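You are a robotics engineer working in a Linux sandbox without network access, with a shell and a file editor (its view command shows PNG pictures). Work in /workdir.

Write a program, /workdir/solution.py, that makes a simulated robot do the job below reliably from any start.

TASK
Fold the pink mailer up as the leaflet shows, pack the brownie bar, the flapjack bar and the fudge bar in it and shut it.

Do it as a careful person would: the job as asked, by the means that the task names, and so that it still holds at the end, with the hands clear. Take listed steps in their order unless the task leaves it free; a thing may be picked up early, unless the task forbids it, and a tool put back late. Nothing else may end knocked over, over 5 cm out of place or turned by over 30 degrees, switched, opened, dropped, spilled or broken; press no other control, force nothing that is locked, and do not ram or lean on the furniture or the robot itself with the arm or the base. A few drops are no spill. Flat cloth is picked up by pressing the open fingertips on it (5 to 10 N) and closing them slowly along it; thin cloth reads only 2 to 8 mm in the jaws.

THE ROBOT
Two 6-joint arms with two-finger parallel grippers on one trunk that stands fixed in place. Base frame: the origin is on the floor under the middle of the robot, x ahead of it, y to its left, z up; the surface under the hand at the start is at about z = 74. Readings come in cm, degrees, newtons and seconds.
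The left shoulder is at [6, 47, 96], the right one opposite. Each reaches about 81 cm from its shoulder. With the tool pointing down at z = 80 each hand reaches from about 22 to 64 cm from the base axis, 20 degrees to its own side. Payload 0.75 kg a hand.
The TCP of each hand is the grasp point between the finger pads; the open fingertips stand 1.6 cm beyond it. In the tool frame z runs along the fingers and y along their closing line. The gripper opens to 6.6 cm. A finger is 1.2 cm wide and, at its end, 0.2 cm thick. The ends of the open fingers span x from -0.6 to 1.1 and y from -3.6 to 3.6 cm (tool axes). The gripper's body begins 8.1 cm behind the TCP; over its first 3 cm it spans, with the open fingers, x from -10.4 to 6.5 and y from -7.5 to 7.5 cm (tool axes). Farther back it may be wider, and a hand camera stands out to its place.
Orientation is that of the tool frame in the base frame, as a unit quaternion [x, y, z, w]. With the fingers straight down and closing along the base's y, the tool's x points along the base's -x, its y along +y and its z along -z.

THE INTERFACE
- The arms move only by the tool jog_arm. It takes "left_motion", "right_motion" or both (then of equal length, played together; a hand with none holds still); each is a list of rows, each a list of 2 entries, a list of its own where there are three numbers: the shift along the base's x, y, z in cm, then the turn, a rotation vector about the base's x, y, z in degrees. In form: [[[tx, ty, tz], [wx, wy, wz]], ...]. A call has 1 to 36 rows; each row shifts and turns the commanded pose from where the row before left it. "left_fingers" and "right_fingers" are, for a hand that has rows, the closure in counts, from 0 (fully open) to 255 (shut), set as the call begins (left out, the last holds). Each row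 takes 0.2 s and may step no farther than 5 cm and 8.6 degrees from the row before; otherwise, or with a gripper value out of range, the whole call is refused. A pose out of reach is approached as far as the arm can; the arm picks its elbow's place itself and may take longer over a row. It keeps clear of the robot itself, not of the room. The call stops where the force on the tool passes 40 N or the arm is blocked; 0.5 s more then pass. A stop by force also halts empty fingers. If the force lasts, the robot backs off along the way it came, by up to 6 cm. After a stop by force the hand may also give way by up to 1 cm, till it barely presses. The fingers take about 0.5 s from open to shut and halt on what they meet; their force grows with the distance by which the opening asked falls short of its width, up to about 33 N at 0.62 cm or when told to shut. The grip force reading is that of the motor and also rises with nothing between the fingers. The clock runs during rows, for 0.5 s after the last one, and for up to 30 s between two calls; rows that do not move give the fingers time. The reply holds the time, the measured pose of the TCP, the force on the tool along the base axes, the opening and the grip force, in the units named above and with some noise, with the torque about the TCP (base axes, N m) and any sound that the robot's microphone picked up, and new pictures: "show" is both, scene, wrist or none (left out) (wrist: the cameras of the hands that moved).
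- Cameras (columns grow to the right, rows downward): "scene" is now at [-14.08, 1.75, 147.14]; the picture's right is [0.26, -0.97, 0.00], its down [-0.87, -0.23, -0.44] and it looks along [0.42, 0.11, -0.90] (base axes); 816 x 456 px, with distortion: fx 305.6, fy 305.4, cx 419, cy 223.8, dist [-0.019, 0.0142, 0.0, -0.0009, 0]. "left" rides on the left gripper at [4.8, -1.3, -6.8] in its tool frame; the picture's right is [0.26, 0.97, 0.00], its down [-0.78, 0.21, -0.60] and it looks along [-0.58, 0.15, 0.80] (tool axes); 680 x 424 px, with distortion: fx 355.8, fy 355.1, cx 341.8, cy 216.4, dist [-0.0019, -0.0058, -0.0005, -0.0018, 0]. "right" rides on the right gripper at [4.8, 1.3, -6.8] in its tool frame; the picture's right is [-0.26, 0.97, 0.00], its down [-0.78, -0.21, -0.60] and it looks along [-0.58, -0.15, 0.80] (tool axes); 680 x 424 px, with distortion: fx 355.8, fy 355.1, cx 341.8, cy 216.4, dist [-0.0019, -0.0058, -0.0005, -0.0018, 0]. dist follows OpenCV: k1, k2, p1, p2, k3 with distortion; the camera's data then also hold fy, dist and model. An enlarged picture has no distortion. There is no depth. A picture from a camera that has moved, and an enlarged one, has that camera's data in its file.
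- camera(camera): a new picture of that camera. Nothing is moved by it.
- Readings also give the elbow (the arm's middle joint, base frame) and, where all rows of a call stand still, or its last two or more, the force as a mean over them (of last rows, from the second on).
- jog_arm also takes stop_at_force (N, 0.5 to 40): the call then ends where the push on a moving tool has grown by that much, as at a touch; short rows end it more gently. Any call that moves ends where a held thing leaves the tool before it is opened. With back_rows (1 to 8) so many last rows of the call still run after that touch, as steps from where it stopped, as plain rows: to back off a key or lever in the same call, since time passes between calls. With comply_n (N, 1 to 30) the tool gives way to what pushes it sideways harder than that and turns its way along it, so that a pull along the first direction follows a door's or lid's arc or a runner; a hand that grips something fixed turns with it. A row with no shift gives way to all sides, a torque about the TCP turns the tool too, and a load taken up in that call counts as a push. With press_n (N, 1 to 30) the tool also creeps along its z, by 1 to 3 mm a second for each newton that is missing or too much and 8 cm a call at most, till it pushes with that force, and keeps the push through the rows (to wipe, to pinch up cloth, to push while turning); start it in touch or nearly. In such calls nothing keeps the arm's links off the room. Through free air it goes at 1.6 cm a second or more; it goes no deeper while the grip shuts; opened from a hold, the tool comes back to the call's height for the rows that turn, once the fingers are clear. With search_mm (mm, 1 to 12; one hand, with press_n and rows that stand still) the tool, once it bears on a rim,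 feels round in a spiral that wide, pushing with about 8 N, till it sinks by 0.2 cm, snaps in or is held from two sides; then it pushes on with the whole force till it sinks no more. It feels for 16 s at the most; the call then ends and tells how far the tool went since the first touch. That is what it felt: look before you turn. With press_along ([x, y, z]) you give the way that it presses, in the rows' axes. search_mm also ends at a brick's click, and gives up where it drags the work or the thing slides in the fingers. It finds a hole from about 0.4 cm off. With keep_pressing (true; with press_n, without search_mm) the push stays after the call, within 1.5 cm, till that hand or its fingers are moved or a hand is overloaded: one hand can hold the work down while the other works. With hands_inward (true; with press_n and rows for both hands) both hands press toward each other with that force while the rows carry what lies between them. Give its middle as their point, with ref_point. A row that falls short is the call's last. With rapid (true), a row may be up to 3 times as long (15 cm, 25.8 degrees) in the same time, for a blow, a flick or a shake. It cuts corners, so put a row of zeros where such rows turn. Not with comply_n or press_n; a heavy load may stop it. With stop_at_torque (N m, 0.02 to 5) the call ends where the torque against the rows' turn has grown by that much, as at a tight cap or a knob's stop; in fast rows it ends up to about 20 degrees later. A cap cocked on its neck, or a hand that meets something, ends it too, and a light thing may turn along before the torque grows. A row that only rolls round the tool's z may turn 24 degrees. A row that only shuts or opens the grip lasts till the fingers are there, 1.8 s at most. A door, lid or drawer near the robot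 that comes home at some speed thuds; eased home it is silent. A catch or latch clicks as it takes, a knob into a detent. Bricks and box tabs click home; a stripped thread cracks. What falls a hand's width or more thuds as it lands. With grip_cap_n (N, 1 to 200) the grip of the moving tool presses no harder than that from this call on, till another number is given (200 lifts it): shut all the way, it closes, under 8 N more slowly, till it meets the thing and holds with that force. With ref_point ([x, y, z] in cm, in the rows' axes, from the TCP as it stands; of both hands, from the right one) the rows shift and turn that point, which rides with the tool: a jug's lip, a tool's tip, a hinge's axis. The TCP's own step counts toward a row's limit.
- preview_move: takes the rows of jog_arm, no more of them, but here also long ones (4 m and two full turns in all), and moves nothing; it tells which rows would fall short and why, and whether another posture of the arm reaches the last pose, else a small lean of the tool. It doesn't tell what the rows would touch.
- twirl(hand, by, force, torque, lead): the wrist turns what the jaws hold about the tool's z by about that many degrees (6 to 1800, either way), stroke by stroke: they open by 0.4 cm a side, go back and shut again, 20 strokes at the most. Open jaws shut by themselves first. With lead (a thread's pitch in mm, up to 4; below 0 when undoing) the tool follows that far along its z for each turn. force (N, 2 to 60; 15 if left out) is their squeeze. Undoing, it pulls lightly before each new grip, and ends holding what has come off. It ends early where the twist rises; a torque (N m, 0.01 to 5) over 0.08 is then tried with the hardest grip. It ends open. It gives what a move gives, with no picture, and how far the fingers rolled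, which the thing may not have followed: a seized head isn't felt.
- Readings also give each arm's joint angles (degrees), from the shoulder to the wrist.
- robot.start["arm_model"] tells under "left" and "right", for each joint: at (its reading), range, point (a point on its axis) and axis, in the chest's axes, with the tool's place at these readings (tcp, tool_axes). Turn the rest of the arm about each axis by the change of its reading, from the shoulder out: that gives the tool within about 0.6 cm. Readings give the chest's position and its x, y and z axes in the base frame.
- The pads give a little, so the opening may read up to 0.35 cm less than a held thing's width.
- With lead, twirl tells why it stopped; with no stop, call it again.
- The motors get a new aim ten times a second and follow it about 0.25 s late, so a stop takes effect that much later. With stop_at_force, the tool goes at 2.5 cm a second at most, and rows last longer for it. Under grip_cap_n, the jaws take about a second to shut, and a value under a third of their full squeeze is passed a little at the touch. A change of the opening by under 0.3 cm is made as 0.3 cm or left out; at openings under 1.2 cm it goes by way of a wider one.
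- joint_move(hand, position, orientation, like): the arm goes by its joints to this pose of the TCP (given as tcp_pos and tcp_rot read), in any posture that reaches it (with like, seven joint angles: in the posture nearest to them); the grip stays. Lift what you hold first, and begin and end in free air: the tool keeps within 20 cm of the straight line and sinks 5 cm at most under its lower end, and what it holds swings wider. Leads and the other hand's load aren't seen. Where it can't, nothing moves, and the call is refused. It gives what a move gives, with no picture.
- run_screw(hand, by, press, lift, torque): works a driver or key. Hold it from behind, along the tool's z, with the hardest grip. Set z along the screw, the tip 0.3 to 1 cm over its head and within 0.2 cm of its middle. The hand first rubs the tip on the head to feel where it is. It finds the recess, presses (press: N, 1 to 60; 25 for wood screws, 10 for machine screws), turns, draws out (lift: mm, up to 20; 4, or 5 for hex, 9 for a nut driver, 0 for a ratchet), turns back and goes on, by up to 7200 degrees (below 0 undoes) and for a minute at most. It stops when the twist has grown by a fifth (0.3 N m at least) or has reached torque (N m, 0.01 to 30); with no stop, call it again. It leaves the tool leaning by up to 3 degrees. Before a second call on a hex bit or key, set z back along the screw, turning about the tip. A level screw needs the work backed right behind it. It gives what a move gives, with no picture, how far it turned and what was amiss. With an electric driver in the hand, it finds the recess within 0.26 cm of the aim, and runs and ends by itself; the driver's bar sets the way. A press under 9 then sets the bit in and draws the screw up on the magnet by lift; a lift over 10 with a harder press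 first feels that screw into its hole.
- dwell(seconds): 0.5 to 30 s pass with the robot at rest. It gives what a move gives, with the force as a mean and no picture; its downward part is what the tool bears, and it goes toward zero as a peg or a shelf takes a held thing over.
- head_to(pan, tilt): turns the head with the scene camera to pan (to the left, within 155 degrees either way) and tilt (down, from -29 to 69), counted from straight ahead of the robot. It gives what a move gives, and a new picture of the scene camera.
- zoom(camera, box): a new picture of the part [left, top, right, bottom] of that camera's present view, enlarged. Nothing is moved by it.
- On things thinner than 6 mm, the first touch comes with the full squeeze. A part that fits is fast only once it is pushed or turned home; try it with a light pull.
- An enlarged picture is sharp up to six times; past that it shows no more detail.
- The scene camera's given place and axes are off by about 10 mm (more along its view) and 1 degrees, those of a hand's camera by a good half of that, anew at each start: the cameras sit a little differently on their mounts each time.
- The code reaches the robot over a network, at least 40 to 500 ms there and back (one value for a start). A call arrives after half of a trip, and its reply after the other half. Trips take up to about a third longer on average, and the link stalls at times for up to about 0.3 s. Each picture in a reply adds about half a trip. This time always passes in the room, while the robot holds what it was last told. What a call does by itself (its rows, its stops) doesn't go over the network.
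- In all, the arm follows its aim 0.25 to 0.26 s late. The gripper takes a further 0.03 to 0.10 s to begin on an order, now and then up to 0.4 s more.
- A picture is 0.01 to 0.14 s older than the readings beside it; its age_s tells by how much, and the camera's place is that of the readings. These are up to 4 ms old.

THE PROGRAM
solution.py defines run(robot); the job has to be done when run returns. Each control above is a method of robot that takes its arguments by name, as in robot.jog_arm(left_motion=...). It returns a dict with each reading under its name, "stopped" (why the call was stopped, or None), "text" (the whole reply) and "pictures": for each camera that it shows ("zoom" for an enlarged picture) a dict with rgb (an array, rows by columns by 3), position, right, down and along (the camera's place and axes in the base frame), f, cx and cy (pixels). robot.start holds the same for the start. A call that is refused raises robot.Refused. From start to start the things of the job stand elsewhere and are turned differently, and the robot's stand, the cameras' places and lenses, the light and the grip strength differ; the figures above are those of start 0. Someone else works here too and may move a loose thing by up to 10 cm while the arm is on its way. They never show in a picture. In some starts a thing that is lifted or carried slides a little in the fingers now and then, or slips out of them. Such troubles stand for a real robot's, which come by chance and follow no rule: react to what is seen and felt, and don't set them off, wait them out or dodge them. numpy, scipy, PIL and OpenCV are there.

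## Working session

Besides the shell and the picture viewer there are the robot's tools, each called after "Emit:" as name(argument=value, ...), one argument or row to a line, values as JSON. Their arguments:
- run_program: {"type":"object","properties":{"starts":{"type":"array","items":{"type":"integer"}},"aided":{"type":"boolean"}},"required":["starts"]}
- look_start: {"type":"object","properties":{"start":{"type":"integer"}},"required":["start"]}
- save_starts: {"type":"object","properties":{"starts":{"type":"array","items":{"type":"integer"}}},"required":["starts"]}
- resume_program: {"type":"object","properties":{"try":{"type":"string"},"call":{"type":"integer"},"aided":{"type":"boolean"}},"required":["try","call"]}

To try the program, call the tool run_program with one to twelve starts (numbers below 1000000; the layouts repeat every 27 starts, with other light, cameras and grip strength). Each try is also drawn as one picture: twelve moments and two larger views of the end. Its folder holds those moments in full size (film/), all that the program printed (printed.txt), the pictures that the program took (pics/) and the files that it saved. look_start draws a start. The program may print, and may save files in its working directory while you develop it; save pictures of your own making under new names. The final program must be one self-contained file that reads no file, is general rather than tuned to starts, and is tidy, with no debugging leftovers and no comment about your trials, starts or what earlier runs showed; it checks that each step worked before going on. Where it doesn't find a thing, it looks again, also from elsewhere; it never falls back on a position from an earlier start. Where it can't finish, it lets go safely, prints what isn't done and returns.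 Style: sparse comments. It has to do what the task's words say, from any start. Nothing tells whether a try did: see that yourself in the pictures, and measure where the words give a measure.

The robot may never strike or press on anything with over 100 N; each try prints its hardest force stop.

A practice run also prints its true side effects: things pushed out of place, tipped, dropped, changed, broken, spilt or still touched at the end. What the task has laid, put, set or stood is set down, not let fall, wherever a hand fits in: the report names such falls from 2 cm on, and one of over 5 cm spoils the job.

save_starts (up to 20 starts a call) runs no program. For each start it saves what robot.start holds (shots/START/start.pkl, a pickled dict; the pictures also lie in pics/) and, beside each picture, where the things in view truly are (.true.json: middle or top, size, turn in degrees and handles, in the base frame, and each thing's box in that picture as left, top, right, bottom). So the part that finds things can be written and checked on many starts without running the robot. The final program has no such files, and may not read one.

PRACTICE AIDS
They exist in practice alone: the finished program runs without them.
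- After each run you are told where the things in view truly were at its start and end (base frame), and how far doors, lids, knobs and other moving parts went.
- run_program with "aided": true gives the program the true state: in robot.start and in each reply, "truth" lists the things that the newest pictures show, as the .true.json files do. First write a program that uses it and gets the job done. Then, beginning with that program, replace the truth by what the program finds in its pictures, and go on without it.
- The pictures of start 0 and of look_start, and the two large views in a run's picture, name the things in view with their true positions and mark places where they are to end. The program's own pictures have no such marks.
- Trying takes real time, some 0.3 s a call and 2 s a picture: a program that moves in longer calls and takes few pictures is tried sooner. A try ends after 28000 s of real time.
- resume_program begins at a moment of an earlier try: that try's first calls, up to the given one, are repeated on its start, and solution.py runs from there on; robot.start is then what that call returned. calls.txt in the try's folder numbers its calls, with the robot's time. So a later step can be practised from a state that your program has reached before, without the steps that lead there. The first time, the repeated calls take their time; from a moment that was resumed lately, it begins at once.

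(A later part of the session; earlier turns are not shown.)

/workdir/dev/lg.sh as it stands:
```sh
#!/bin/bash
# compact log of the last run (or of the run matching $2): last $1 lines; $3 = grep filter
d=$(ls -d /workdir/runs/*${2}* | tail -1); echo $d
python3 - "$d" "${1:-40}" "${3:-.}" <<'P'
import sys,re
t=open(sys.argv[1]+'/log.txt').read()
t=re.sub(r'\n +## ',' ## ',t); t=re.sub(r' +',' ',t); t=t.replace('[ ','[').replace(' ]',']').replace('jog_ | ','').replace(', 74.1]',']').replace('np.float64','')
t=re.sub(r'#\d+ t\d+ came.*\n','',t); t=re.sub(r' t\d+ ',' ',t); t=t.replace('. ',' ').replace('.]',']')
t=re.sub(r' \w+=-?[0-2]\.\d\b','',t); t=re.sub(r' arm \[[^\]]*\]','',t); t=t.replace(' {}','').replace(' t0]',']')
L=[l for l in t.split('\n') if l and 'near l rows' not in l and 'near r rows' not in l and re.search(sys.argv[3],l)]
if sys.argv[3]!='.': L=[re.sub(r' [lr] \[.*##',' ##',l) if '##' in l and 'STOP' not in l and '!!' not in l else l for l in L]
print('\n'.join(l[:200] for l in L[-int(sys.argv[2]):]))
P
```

View /tmp/m.png

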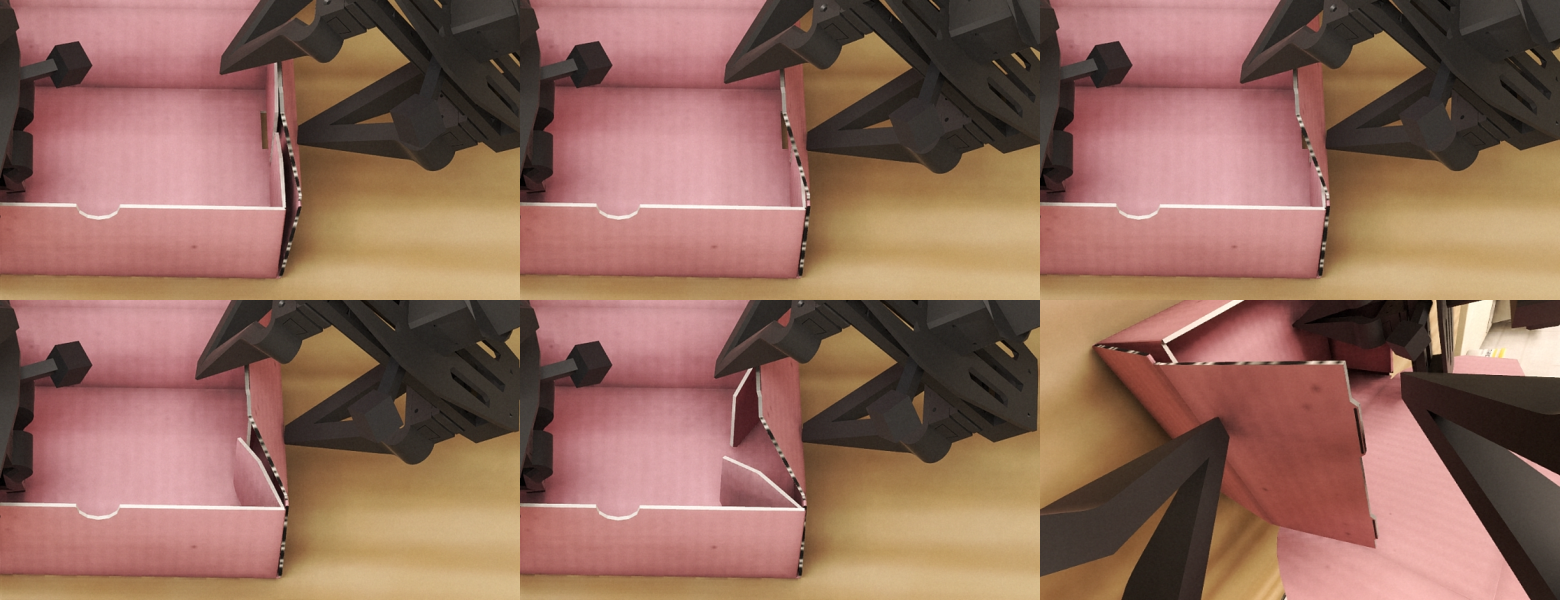

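```bash
cd /workdir; for r in 050 051 052 053; do dev/lg.sh 200 $r | sed 's/\[\[.*\] F=[0-9]* B=[0-9]*//; s/[lr][fb]e=[0-9]* //g; s/ w[0-9.]*\/[0-9]*$//' | grep -B1 -E 'zoom.*lo=' | grep -v '^--' | paste - - | sed 's/#[0-9]* zoom ##//' | cut -c1-120 | head -11; echo; done
```

```text
#269 l [-0.82 7.24 6.96] e[-0.02 -0.93 1.66] F[-4 0 17]	  lo=82 lt=63 li=54
#273 l [-0.27 6.48 6.65] e[0.53 -1.69 3.65] F[-10 9 32]	  lo=84 lt=44 li=80
#275 l [-0.8 8.45 3.34] e[0 -0.22 0.34] F[6 -9 -1]	  lo=86 lt=55 li=78
#277 l [-0.94 8.84 3] e[-0.14 -0.23 0] F[8 -10 -4]	  lo=84 lt=52 li=71
#279 l [-0.85 9.25 2.96] e[-0.05 -0.12 -0.04] F[6 -8 -5]	  lo=49 lt=40 li=46
#281 l [-1.07 9.6 1.98] e[-0.27 0.23 -0.42] F[2 -3 4]	  lo=49 lt=40 li=46
#283 l [-1.39 9.95 0.4] e[-0.59 0.58 -1.2] F[1 -2 7]	  lo=39 lt=46 li=56
#285 l [-1.2 9.96 1.46] e[-0.4 0.59 -0.74] F[2 -1 -6]	  lo=42 lt=40 li=45
#287 l [-1.09 7.44 2.98] e[-0.29 -0.18 -0.02] F[-7 10 2]	  lo=42 lt=40 li=45
#289 l [-4.87 7.48 10.9] e[-0.41 -0.14 -0.32] F[6 -11 -4]	 [[40.8, 6.6] -3] lo=42 lt=40 li=45

#267 l [-1.61 6.61 8.25] e[-0.11 -0 0.23] F[-7 9 2]	  lo=90 lt=16 li=61
#269 l [-0.85 7.4 5.38] e[-0.05 -0.09 0.19] F[-5 8 4]	  lo=89 lt=15 li=87
#273 l [-0.78 7.37 4.83] e[0.02 -0.55 0.73] F[-6 7 6]	  lo=84 lt=13 li=111
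#276 l [-0.76 8.25 3.47] e[0.04 -0.23 0.32] F[-5 5 -2]	  lo=89 lt=13 li=133
#278 l [-0.48 8.52 3.42] e[0.32 -0.46 1.12] F[-6 9 3]	  lo=90 lt=28 li=136
#281 l [-0.54 8.76 3.09] e[0.26 -0.52 1.29] F[2 -4 3]	  lo=90 lt=45 li=128
#283 l [-0.55 8.84 3.02] e[0.25 -0.54 1.22] F[5 -6 -0]	  lo=90 lt=53 li=126
#285 l [-0.49 8.76 2.96] e[0.31 -0.62 1.76] F[-5 2 20]	  lo=90 lt=55 li=125
#287 l [-0.84 9.21 2.36] e[-0.04 -0.17 0.56] F[1 -3 -7]	  lo=90 lt=45 li=123
#289 l [-0.64 7.89 3.89] e[0.16 -0.49 0.89] F[-1 0 -6]	  lo=56 lt=27 li=78

#264 l [-3.17 7.61 10.46] e[0.13 0.14 -0.16] F[-8 7 3]	  lo=86 lt=3.8 li=15
#266 l [-3.11 6.76 10.03] e[0.19 0.28 0.12] F[-8 11 4]	  lo=90 lt=10 li=20
#268 l [-3.05 6.01 9.39] e[0.25 -0.04 0.56] F[-5 6 8]	  lo=90 lt=58 li=24
#270 l [-2.88 6.36 8.75] e[0.42 -0.93 2.28] F[-6 5 10]	  lo=90 lt=103 li=14
#274 l [-2.74 5.7 7.46] e[-0.44 -1.61 2.23] F[-11 9 18]	  lo=89 lt=102 li=24
#276 l [-2.12 5.63 6.79] e[-0.32 -2.2 2.79] F[-11 9 23]	  lo=90 lt=105 li=25
#278 l [-1.98 5.75 6.39] e[-0.18 -2.62 3.33] F[-9 6 25]	  lo=90 lt=106 li=29
#280 l [-1.85 6 6.15] e[-0.05 -2.97 3.95] F[-10 9 30]	  lo=90 lt=107 li=34
#282 l [-1.68 6.09 6.11] e[0.12 -3.18 4.31] F[-4 -6 38]	  lo=90 lt=107 li=34
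#284 l [-1.43 6.25 6.01] e[0.37 -3.12 4.21] F[-2 -7 29]	  lo=90 lt=104 li=39

#265 l [-3.16 6.08 8.88] e[0.14 0.03 0.05] F[-5 2 7]	  lo=88 lt=94 li=23
#269 l [-3.33 8.94 6.1] e[-0.03 0.33 -0.26] F[-3 4 -6]	  lo=82 lt=54 li=14
#273 l [-2.66 7.35 5.27] e[-0.36 -0.32 0.3] F[-8 8 4]	  lo=51 lt=91 li=22
#275 l [-2.06 7.69 4.22] e[-0.26 -0.15 0.22] F[-7 9 3]	  lo=24 lt=101 li=23
#277 l [-2.06 8.29 3.26] e[-0.26 -0.08 0.21] F[-7 10 4]	  lo=7.2 lt=104 li=22
#281 l [-2 8.96 2] e[-0.2 -0.31 0.2] F[0 -0 4]	  lo=11 lt=84 li=18
#283 l [-2.01 9.12 1.89] e[-0.21 -0.25 0.09] F[4 -6 -2]	  lo=20 lt=70 li=15
#285 l [-2.42 9.88 0.42] e[-0.62 0.51 -0.78] F[-1 2 3]	  lo=21 lt=67 li=14
#287 l [-2.39 9.8 1.29] e[-0.59 0.43 -0.51] F[1 -0 -7]	  lo=27 lt=63 li=14
#289 l [-2.42 8.36 2.8] e[-0.62 -0.26 -0.2] F[-2 0 -6]	  lo=35 lt=65 li=14
```

```bash
cd /workdir; ls dev runs | head -120; wc -l dev/p*_*.py
```

```text
dev:
build.sh
clear.py
debug.py
dry.sh
ed.py
kin.py
lg.sh
lib0.py
ls.sh
p1_geom.py
p2_vision.py
p3_motion.py
p4_survey.py
p5_fold.py
p6_walls.py
p7_bars.py
p8_lid.py
py
sheet.py
sol.py
sol_old.py
t_bars.py

runs:
002_start19
004_start19
005_start7
006_start7
007_start18
008_start7
009_start7
010_start7
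011_start11
012_start7
013_start7
014_start7
015_start7
016_start7
017_start7
018_start7
019_start7
020_start7
021_start7
022_start7
023_start7
024_start7
025_start7
026_start25
026_start26
026_start33
026_start6
026_start8
027_start7
028_start7
029_start7
030_start7
031_start26
032_start26
033_start26
034_start26
035_start26
036_start26
037_start26
038_start26
039_start26
040_start26
041_start26
042_start26
043_start26
044_start26
045_start26
046_start26
047_start26
048_start26
049_start26
050_start26
051_start26
052_start26
053_start26
054_start26
055_start26
056_start26
057_start26
058_start26
  252 dev/p1_geom.py
  305 dev/p2_vision.py
  218 dev/p3_motion.py
  135 dev/p4_survey.py
  152 dev/p5_fold.py
  160 dev/p6_walls.py
  124 dev/p7_bars.py
   72 dev/p8_lid.py
 1418 total
```

```bash
cd /workdir; cat dev/p1_geom.py dev/p3_motion.py
```

```text
"""Folds the pink mailer as its leaflet shows, packs the three bars and shuts it.

Lengths are in cm and angles in degrees. The mailer's own frame has its origin under the middle
of its floor, X toward the lid, Y to the left and Z up.
"""
import itertools

import cv2
import numpy as np
from scipy.ndimage import map_coordinates, uniform_filter1d
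from scipy.optimize import least_squares, minimize
from scipy.spatial.transform import Rotation

SIDE = {'left': 1, 'right': -1}
TABLE = 74.0
CARD = 0.15
OPEN = 6.6
TIP = np.array([0.25, 0.0, 1.6])
DOWN = np.diag([-1.0, 1.0, -1.0])
BARS = {'brownie': (10.0, 4.5, 1.8), 'fudge': (8.5, 3.5, 1.7), 'flapjack': (10.5, 4.0, 1.7)}


class Trouble(Exception):
    """A step that could not be brought to its end."""


# ---------------------------------------------------------------- geometry

def vec(*v):
    return np.array(v, float)


def unit(v):
    return np.asarray(v, float) / np.linalg.norm(v)


def sind(a):
    return np.sin(np.radians(a))


def cosd(a):
    return np.cos(np.radians(a))


def rx(a):
    c, s = cosd(a), sind(a)
    return np.array([[1, 0, 0], [0, c, -s], [0, s, c]])


def ry(a):
    c, s = cosd(a), sind(a)
    return np.array([[c, 0, s], [0, 1, 0], [-s, 0, c]])


def rz(a):
    c, s = cosd(a), sind(a)
    return np.array([[c, -s, 0], [s, c, 0], [0, 0, 1]])


def turn(w):
    return cv2.Rodrigues(np.radians(np.asarray(w, float)))[0]


def turn_of(R):
    return Rotation.from_matrix(R).as_rotvec(degrees=True)


def wrap(a, period=360):
    return (a + period / 2) % period - period / 2


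def tool_axes(z, y):
    """The tool's axes with the fingers along z and closing as nearly as may be along y."""
    z = unit(z)
    y = unit(np.asarray(y, float) - z * np.dot(y, z))
    return np.c_[np.cross(y, z), y, z]


# ---------------------------------------------------------------- the arms' kinematics

UPPER, UPPER_BEND, FORE, HAND = 30.585, 11.23, 30.0, 19.97
FLANGE = ry(-90) @ DOWN
JOINT_RANGE = np.array([[-175, 175], [-104, 70], [2, 178], [-175, 175], [-105, 126], [-175, 175]], float)


def forward(hand, q):
    """TCP position and axes, and a point on each joint's axis with that axis."""
    s = SIDE[hand]
    shoulder = vec(6, 47 * s, 96)
    R = rz(-s * q[0])
    axes = [vec(0, 0, -s), R[:, 1], R[:, 1]]
    elbow = shoulder + UPPER * (R @ ry(q[1] + UPPER_BEND))[:, 2]
    R = R @ ry(q[1] + q[2] - 90)
    wrist = elbow + FORE * R[:, 0]
    axes.append(-s * R[:, 0])
    R = R @ rx(-s * q[3]) @ ry(q[4])
    axes += [R[:, 1], -s * R[:, 0]]
    points = np.array([shoulder, shoulder, elbow, elbow, wrist, wrist])
    return wrist + HAND * R[:, 0], R @ rx(-s * q[5]) @ FLANGE, points, np.array(axes)


def inverse(hand, p, R, near):
    """Joint angles for a TCP pose, in the posture nearest to the angles given."""
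    s = SIDE[hand]
    w = p - HAND * R[:, 2] - vec(6, 47 * s, 96)
    d = np.linalg.norm(w)
    rise = np.degrees(np.arcsin(w[2] / d))
    a = np.degrees(np.arccos(np.clip((UPPER ** 2 + d * d - FORE ** 2) / (2 * UPPER * d), -1, 1)))
    b = np.degrees(np.arccos(np.clip((FORE ** 2 + d * d - UPPER ** 2) / (2 * FORE * d), -1, 1)))
    q0, q1 = -s * np.degrees(np.arctan2(w[1], w[0])), 90 - rise - a - UPPER_BEND
    q2 = b - rise + 90 - q1
    M = (rz(-s * q0) @ ry(q1 + q2 - 90)).T @ R @ FLANGE.T
    pitch = np.degrees(np.arccos(np.clip(M[0, 0], -1, 1)))
    roll1 = -s * np.degrees(np.arctan2(M[1, 0], -M[2, 0]))
    roll2 = -s * np.degrees(np.arctan2(M[0, 1], M[0, 2]))
    wrists = [vec(near[3] + wrap(roll1 + k - near[3]), p, near[5] + wrap(roll2 + k - near[5]))
              for k, p in ((0, pitch), (180, -pitch))]
    return np.r_[q0, q1, q2, min(wrists, key=lambda c: np.abs(c - near[3:]).sum())]


def weight_torque(hand, q):
    """Roughly what the arm's own weight puts on each joint, in N m."""
    p, R, points, axes = forward(hand, q)
    parts = ((1, 0.8, (points[0] + points[2]) / 2), (2, 0.85, 0.35 * points[2] + 0.65 * points[4]), (5, 0.6, p - 10 * R[:, 2]))
    return sum((np.arange(6) <= last) * (np.cross(at - points, vec(0, 0, -0.0981 * mass)) * axes).sum(1)
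               for last, mass, at in parts)


# ---------------------------------------------------------------- the mailer

def mirrored(half):
    return half + [(x, -y) for x, y in reversed(half)]


def make_panels():
    """name: (parent, a point on the crease, the crease's axis, outline in the flat blank)."""
    panels = {
        'floor': (None, None, None, mirrored([(-6.1, 9.58), (6.1, 9.58)])),
        'front': ('floor', (-6.1, 0), (0, 1), mirrored([(-11.4, 0.3), (-12.4, 1.1), (-12.4, 9.35), (-6.1, 9.35)])),
        'back': ('floor', (6.1, 0), (0, -1), mirrored([(6.1, 9.35), (12.49, 9.35)])),
        'lid': ('back', (12.49, 0), (0, -1), mirrored([(12.49, 8.75), (24.42, 8.75)])),
        'tuck': ('lid', (24.42, 0), (0, -1),
                 mirrored([(24.42, 8.36), (28.2, 8.36), (29.1, 8.17), (29.75, 7.7), (30.2, 7.0), (30.37, 6.1)])),
    }
    ear = [(6.25, 9.35), (6.25, 14.6), (6.6, 14.95), (10.65, 14.95), (12.0, 12.45), (12.27, 9.35)]
    for hand, s in SIDE.items():
        for name, parent, y, outline in (
                ('outer', 'floor', 9.58, [(-6.12, 9.58), (-6.12, 15.97), (6.12, 15.97), (6.12, 9.58)]),
                ('top', hand + ' outer', 15.97, [(-5.82, 15.97), (-5.8, 16.47), (5.8, 16.47), (5.82, 15.97)]),
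                ('inner', hand + ' top', 16.47, [(-5.8, 16.47), (-5.52, 22.6), (5.52, 22.6), (5.8, 16.47)]),
                ('back ear', 'back', 9.35, ear),
                ('front ear', 'front', 9.35, [(-x, y) for x, y in reversed(ear)]),
                ('wing', 'lid', 8.75, [(12.56, 8.75), (12.96, 10.18), (13.84, 11.43), (14.85, 12.46),
                                       (17.72, 14.35), (22.0, 14.35), (23.87, 8.75)])):
            panels[f'{hand} {name}'] = (parent, (0, s * y), (s, 0), [(x, s * y) for x, y in outline[::s]])
    return panels


PANELS = make_panels()


def rim_samples(outline, spacing=0.7):
    """Points along a panel's outline and the outward direction at each."""
    corners = np.c_[outline, np.zeros(len(outline))]
    points, outward = [], []
    for a, b in zip(corners, np.roll(corners, -1, 0)):
        n = int(np.linalg.norm(b - a) / spacing)
        points += [a + (b - a) * (k + 0.5) / n for k in range(n)]
        outward += [np.cross(vec(0, 0, 1), unit(b - a))] * n
    return np.array(points), np.array(outward)


def bounds(outline):
    """The lines that bound a panel, as rows of an outward normal and a distance."""
    corners = cv2.convexHull(np.float32(outline))[:, 0].astype(float)
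    sides = np.roll(corners, -1, 0) - corners
    normals = sides[:, ::-1] * vec(1, -1) / np.linalg.norm(sides, axis=1, keepdims=True)
    return np.c_[normals, (normals * corners).sum(1)]


def within(name, points):
    return (points[:, :2] @ BOUNDS[name][:, :2].T < BOUNDS[name][:, 2]).all(1)


def cut_rim(name):
    """The part of a panel's rim that is no crease."""
    points, outward = RIMS[name]
    cut = ~np.any([within(other, points + 0.05 * outward) for other in PANELS if other != name], axis=0)
    return points[cut], np.cross(outward[cut], vec(0, 0, 1))


RIMS = {name: rim_samples(panel[3]) for name, panel in PANELS.items()}
BOUNDS = {name: bounds(panel[3]) for name, panel in PANELS.items()}
CUTS = {name: cut_rim(name) for name in PANELS}


class Mailer:
    """Where the mailer lies and how far each crease is folded."""

    def __init__(self, x, y, yaw, folds=None):
        self.x, self.y, self.yaw = x, y, yaw
        self.folds = dict.fromkeys(list(PANELS)[1:], 0.0) | (folds or {})

    def changed(self, shift=(0, 0, 0), folds=None):
        return Mailer(self.x + shift[0], self.y + shift[1], self.yaw + shift[2], self.folds | (folds or {}))

    def way_to(self, other):
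        return vec(other.x - self.x, other.y - self.y, wrap(other.yaw - self.yaw))

    @property
    def axes(self):
        return rz(self.yaw)

    def to_base(self, p):
        return vec(self.x, self.y, TABLE) + np.asarray(p, float) @ self.axes.T

    def from_base(self, p):
        return (np.asarray(p, float) - vec(self.x, self.y, TABLE)) @ self.axes

    def frames(self):
        """For each panel the turn and shift that take it from the flat blank to the base frame."""
        frames = {'floor': (self.axes, vec(self.x, self.y, TABLE + CARD / 2))}
        for name, (parent, pivot, axis, _) in PANELS.items():
            if parent:
                R, t = frames[parent]
                fold, pivot = turn(vec(*axis, 0) * self.folds[name]), vec(*pivot, 0)
                frames[name] = (R @ fold, t + R @ (pivot - fold @ pivot))
        return frames

    def outlines(self):
        return {name: np.array(PANELS[name][3]) @ R[:, :2].T + t for name, (R, t) in self.frames().items()}

    def rim(self, eye):
        """The rims of the faces that are turned toward the eye, with their outward directions."""
        points, outward = [], []
        for name, (R, t) in self.frames().items():
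            p = RIMS[name][0] @ R.T + t
            points.append(p + R[:, 2] * CARD / 2 * np.sign(R[:, 2] @ (eye - p[0])))
            outward.append(RIMS[name][1] @ R.T)
        return np.concatenate(points), np.concatenate(outward)

    def cuts(self, eye):
        """Points on the cut edges that the eye can see, and the edges' directions."""
        frames = self.frames()
        points = np.concatenate([CUTS[name][0] @ R.T + t for name, (R, t) in frames.items()])
        along = np.concatenate([CUTS[name][1] @ R.T for name, (R, t) in frames.items()])
        seen = np.ones(len(points), bool)
        for name, (R, t) in frames.items():
            e, p = (eye - t) @ R, (points - t) @ R
            behind = np.flatnonzero(p[:, 2] * np.sign(e[2]) < -0.1)
            seen[behind] &= ~within(name, e + (p[behind] - e) * e[2] / (e[2] - p[behind, 2:]))
        return points[seen], along[seen]


# ---------------------------------------------------------------- moving

ARM_SPREAD = vec(1.5, 1.5, 2.0, 4.0, 3.0, 4.0, 0.3, 0.3, 0.3, 0.4, 0.4, 0.4)
GIVE = vec(0.7, 0.2, 0.19, 0.7, 0.38, 2.0)
REACH = 59.8
PARK = vec(16, -28, 120)


class Pose:
    """A place and axes for the fingertips, and the force with which they are to push there."""

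    def __init__(self, at, axes, push=(0, 0, 0)):
        self.at, self.axes, self.push = np.asarray(at, float), axes, np.asarray(push, float)

    def toward(self, other, share):
        return Pose(self.at + share * (other.at - self.at), turn(share * turn_of(other.axes @ self.axes.T)) @ self.axes,
                    self.push + share * (other.push - self.push))

    def shifted(self, by, push=(0, 0, 0)):
        return Pose(self.at + by, self.axes, push)

    def distance(self, other):
        return np.linalg.norm(other.at - self.at) + np.linalg.norm(turn_of(other.axes @ self.axes.T)) / 10

    def rows_to(self, other, step):
        return int(np.ceil(max(np.linalg.norm(other.at - self.at) / step, np.linalg.norm(other.push - self.push) / 4,
                               np.linalg.norm(turn_of(other.axes @ self.axes.T)) / min(3 * step + 1, 6.5), 0.1)))


class Arm:
    """One arm. Its poses are those of the point between the ends of the fingers, as they truly lie.

    errors holds the joints' offsets, a shift of the shoulder and a turn of the camera on its mount.
    """

    def __init__(self, hand, start):
        self.hand, self.side = hand, SIDE[hand]
        self.errors = self.calibrated = np.zeros(12)
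        self.lag = np.c_[np.zeros(6), vec(0, 0.15, 0.15, 0, 0, 0), vec(0.35, 0.55, 0.35, 0.15, 0.15, 0.2)]
        self.lag_spread = np.array([np.diag([0.2, 0.04, 0.15]) ** 2] * 6)
        self.travel = 0.0
        self.mount = None
        self.read(start)
        self.settle()

    def read(self, reply):
        if self.hand + '_tcp_pos' in reply:
            self.tcp = vec(*reply[self.hand + '_tcp_pos']), Rotation.from_quat(reply[self.hand + '_tcp_rot']).as_matrix()
            self.joints = inverse(self.hand, *self.tcp, np.delete(reply[self.hand + '_joint angles'], 2))
            self.width = reply[self.hand + '_grip_width']
            self.squeeze = reply[self.hand + '_grip_force']
            self.force = vec(*reply[self.hand + '_contact_force'])

    def settle(self):
        """Takes the measured pose as the commanded one."""
        self.aim, self.wanted, self.drag, self.push = self.tcp, self.joints, np.zeros(6), np.zeros(3)

    def pose_at(self, joints, errors=None):
        errors = self.errors if errors is None else errors
        p, R = forward(self.hand, joints + errors[:6])[:2]
        return p + R @ TIP + errors[6:9], R

    def stretch(self, pose):
        """How far from the shoulder the wrist has to be."""
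        return np.linalg.norm(pose.at - self.errors[6:9] - pose.axes @ (TIP + vec(0, 0, HAND)) - vec(6, 47 * self.side, 96))

    def joints_for(self, pose, near):
        if self.stretch(pose) > REACH:
            raise Trouble(f'the {self.hand} hand does not reach {pose.at.round(1)}')
        p = pose.at - self.errors[6:9] - pose.axes @ TIP
        return inverse(self.hand, p, pose.axes, near + self.errors[:6]) - self.errors[:6]

    def posture_for(self, path):
        """The room that the wrist's joints have along a path, and the joint angles for its first pose that give the most."""
        def room(joints):
            least = 12
            for a, b in zip(path, path[1:] + path[-1:]):
                for share in np.linspace(0, 1, a.rows_to(b, 3) + 1):
                    q = joints = self.joints_for(a.toward(b, share), joints)
                    least = min(least, 172 - abs(q[3]), 172 - abs(q[5]), 2 * abs(q[4] + self.errors[4]) - 20, 122 - q[4], 101 + q[4])
            return least + 2 * (joints[4] * self.wanted[4] > 0)

        true = self.joints_for(path[0], self.wanted) + self.errors[:6]
        flipped = true * vec(1, 1, 1, 1, -1, 1) + vec(0, 0, 0, 180, 0, 180)
        return max(((room(q), q) for q in wrap(np.array([true, flipped]) - self.errors[:6])), key=lambda choice: choice[0])

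    def lens_at(self, joints, errors=None):
        errors = self.errors if errors is None else errors
        p, R = self.pose_at(joints, errors)
        R = R @ turn(errors[9:])
        return self.mount.placed(p + R @ (self.mount.position - TIP), R @ self.mount.axes)

    @property
    def pose(self):
        return Pose(*self.pose_at(self.joints))

    @property
    def goal(self):
        return Pose(*self.pose_at(self.wanted), self.push)

    @property
    def parked(self):
        return np.abs(self.wanted[:3] - PARK).max() < 3

    def lag_causes(self, joints):
        """What a joint trails its command by: something of its own, the weight on it and friction."""
        return np.c_[np.ones(6), weight_torque(self.hand, joints), -self.drag]

    def learn_lag(self):
        """Improves the estimate of the lag from where a move through free air has ended."""
        causes = self.lag_causes(self.wanted)
        miss = self.joints - inverse(self.hand, *self.aim, self.wanted) - (causes * self.lag).sum(1)
        self.lag_spread[:, 0, 0] += min(0.0006 * self.travel, 0.02)
        self.travel = 0.0
        for j, cause in enumerate(causes):
            noise = (0.08 if j < 3 else 0.15) + 0.5 * (abs(self.drag[j]) < 1)
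            gain = self.lag_spread[j] @ cause / (cause @ self.lag_spread[j] @ cause + noise ** 2)
            self.lag[j] += gain * np.clip(miss[j], -1, 1)
            self.lag_spread[j] -= np.outer(gain, cause @ self.lag_spread[j])

    def row(self, pose):
        """The row that leads on to this pose, with a lead in each joint that makes up for its lag."""
        joints = self.joints_for(pose, self.wanted)
        self.drag = np.clip(self.drag + (joints - self.wanted) / 0.12, -1, 1)
        self.travel += np.abs(joints - self.wanted).max()
        points, axes = forward(self.hand, joints)[2:]
        torque = (np.cross(pose.at - points, pose.push / 100) * axes).sum(1)
        aim = forward(self.hand, joints - (self.lag_causes(joints) * self.lag).sum(1) + GIVE * torque)[:2]
        row = [(aim[0] - self.aim[0]).tolist(), turn_of(aim[1] @ self.aim[1].T).tolist()]
        self.aim, self.wanted, self.push = aim, joints, pose.push
        return row


def closure(width):
    return int(round(np.clip(255 * (1 - width / OPEN), 0, 255)))


class Rig:
    """The robot with both arms."""

    def __init__(self, robot):
        self.robot = robot
        self.arms = {hand: Arm(hand, robot.start) for hand in SIDE}
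        self.clicks = 0

    def call(self, name, **arguments):
        reply = getattr(self.robot, name)(**arguments)
        for arm in self.arms.values():
            arm.read(reply)
        self.clicks += str(reply.get('heard')).count('click')
        return reply

    def jump(self, arm, joints):
        """Goes by the joints, after which the commanded pose is known exactly. A refused way is tried in two parts."""
        p, R = forward(arm.hand, joints)[:2]
        try:
            self.call('joint_move', hand=arm.hand, position=p.tolist(), orientation=Rotation.from_matrix(R).as_quat().tolist(),
                      like=np.insert(joints, 2, 0).tolist())
        except self.robot.Refused as refusal:
            print('   !! refused', arm.hand, arm.wanted.round(), joints.round())
            if np.abs(joints - arm.wanted).max() < 25:
                raise Trouble(str(refusal))
            self.jump(arm, 0.45 * arm.wanted + 0.55 * joints)
            self.jump(arm, joints)
        arm.aim, arm.wanted, arm.drag, arm.push = (p, R), joints, np.zeros(6), np.zeros(3)

    def park(self, arm):
        if not arm.parked:
            self.jump(arm, np.r_[PARK, arm.wanted[3:]])

    def go(self, arm, path):
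        """Goes to where a path begins. Where the wrist has to turn far, it does so out at the side."""
        joints = arm.posture_for(path)[1]
        if np.abs(joints - arm.wanted)[3:].max() > 60:
            self.park(arm)
            self.jump(arm, np.r_[PARK, joints[3:]])
        self.jump(arm, joints)

    def regain(self, goals):
        """Takes up these poses again after a stop, which has reset what both hands are told."""
        for arm, goal in goals.items():
            arm.row(goal.shifted(np.zeros(3)))
            self.jump(arm, inverse(arm.hand, *arm.aim, arm.wanted))
        self.move({arm: [goal] for arm, goal in goals.items()})

    def move(self, paths, step=3.0, widths=None, rest=0, free=False, show=None, holding=False, **options):
        """Leads each arm through its list of poses; the lists are of one length and played together."""
        poses = {arm: [] for arm in paths}
        last = {arm: arm.goal for arm in paths}
        for leg in zip(*paths.values()):
            leg = dict(zip(paths, leg))
            n = max(last[arm].rows_to(leg[arm], step) for arm in paths)
            for arm in paths:
                poses[arm] += [last[arm].toward(leg[arm], (k + 1) / n) for k in range(n)]
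            last = leg
        for arm in paths:
            poses[arm] += [last[arm]] * rest
        fingers = {arm.hand + '_fingers': closure(width) for arm, width in (widths or {}).items()}
        first, count = 0, len(next(iter(poses.values())))
        while first < count:
            rows = {arm.hand + '_motion': [arm.row(pose) for pose in poses[arm][first:first + 36]] for arm in paths}
            pictures = {'show': show} if show and first + 36 >= count else {}
            reply = self.call('jog_arm', **rows, **fingers, **pictures, **options)
            if reply['stopped'] or any('out of reach' in key for key in reply):
                idle = {arm: arm.goal for arm in self.arms.values() if arm not in paths and not arm.parked}
                for arm in (*paths, *idle):
                    arm.settle()
                if holding or 'left the tool' not in (reply['stopped'] or ''):
                    raise Trouble(reply['stopped'] or 'a hand fell short of its goal')
                first += min(range(min(36, count - first)), key=lambda k: sum(arm.pose.distance(poses[arm][first + k]) for arm in paths))
                self.regain({arm: poses[arm][first] for arm in paths} | idle)
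            else:
                first += 36
        for arm in paths if free else ():
            arm.learn_lag()
        return reply
```

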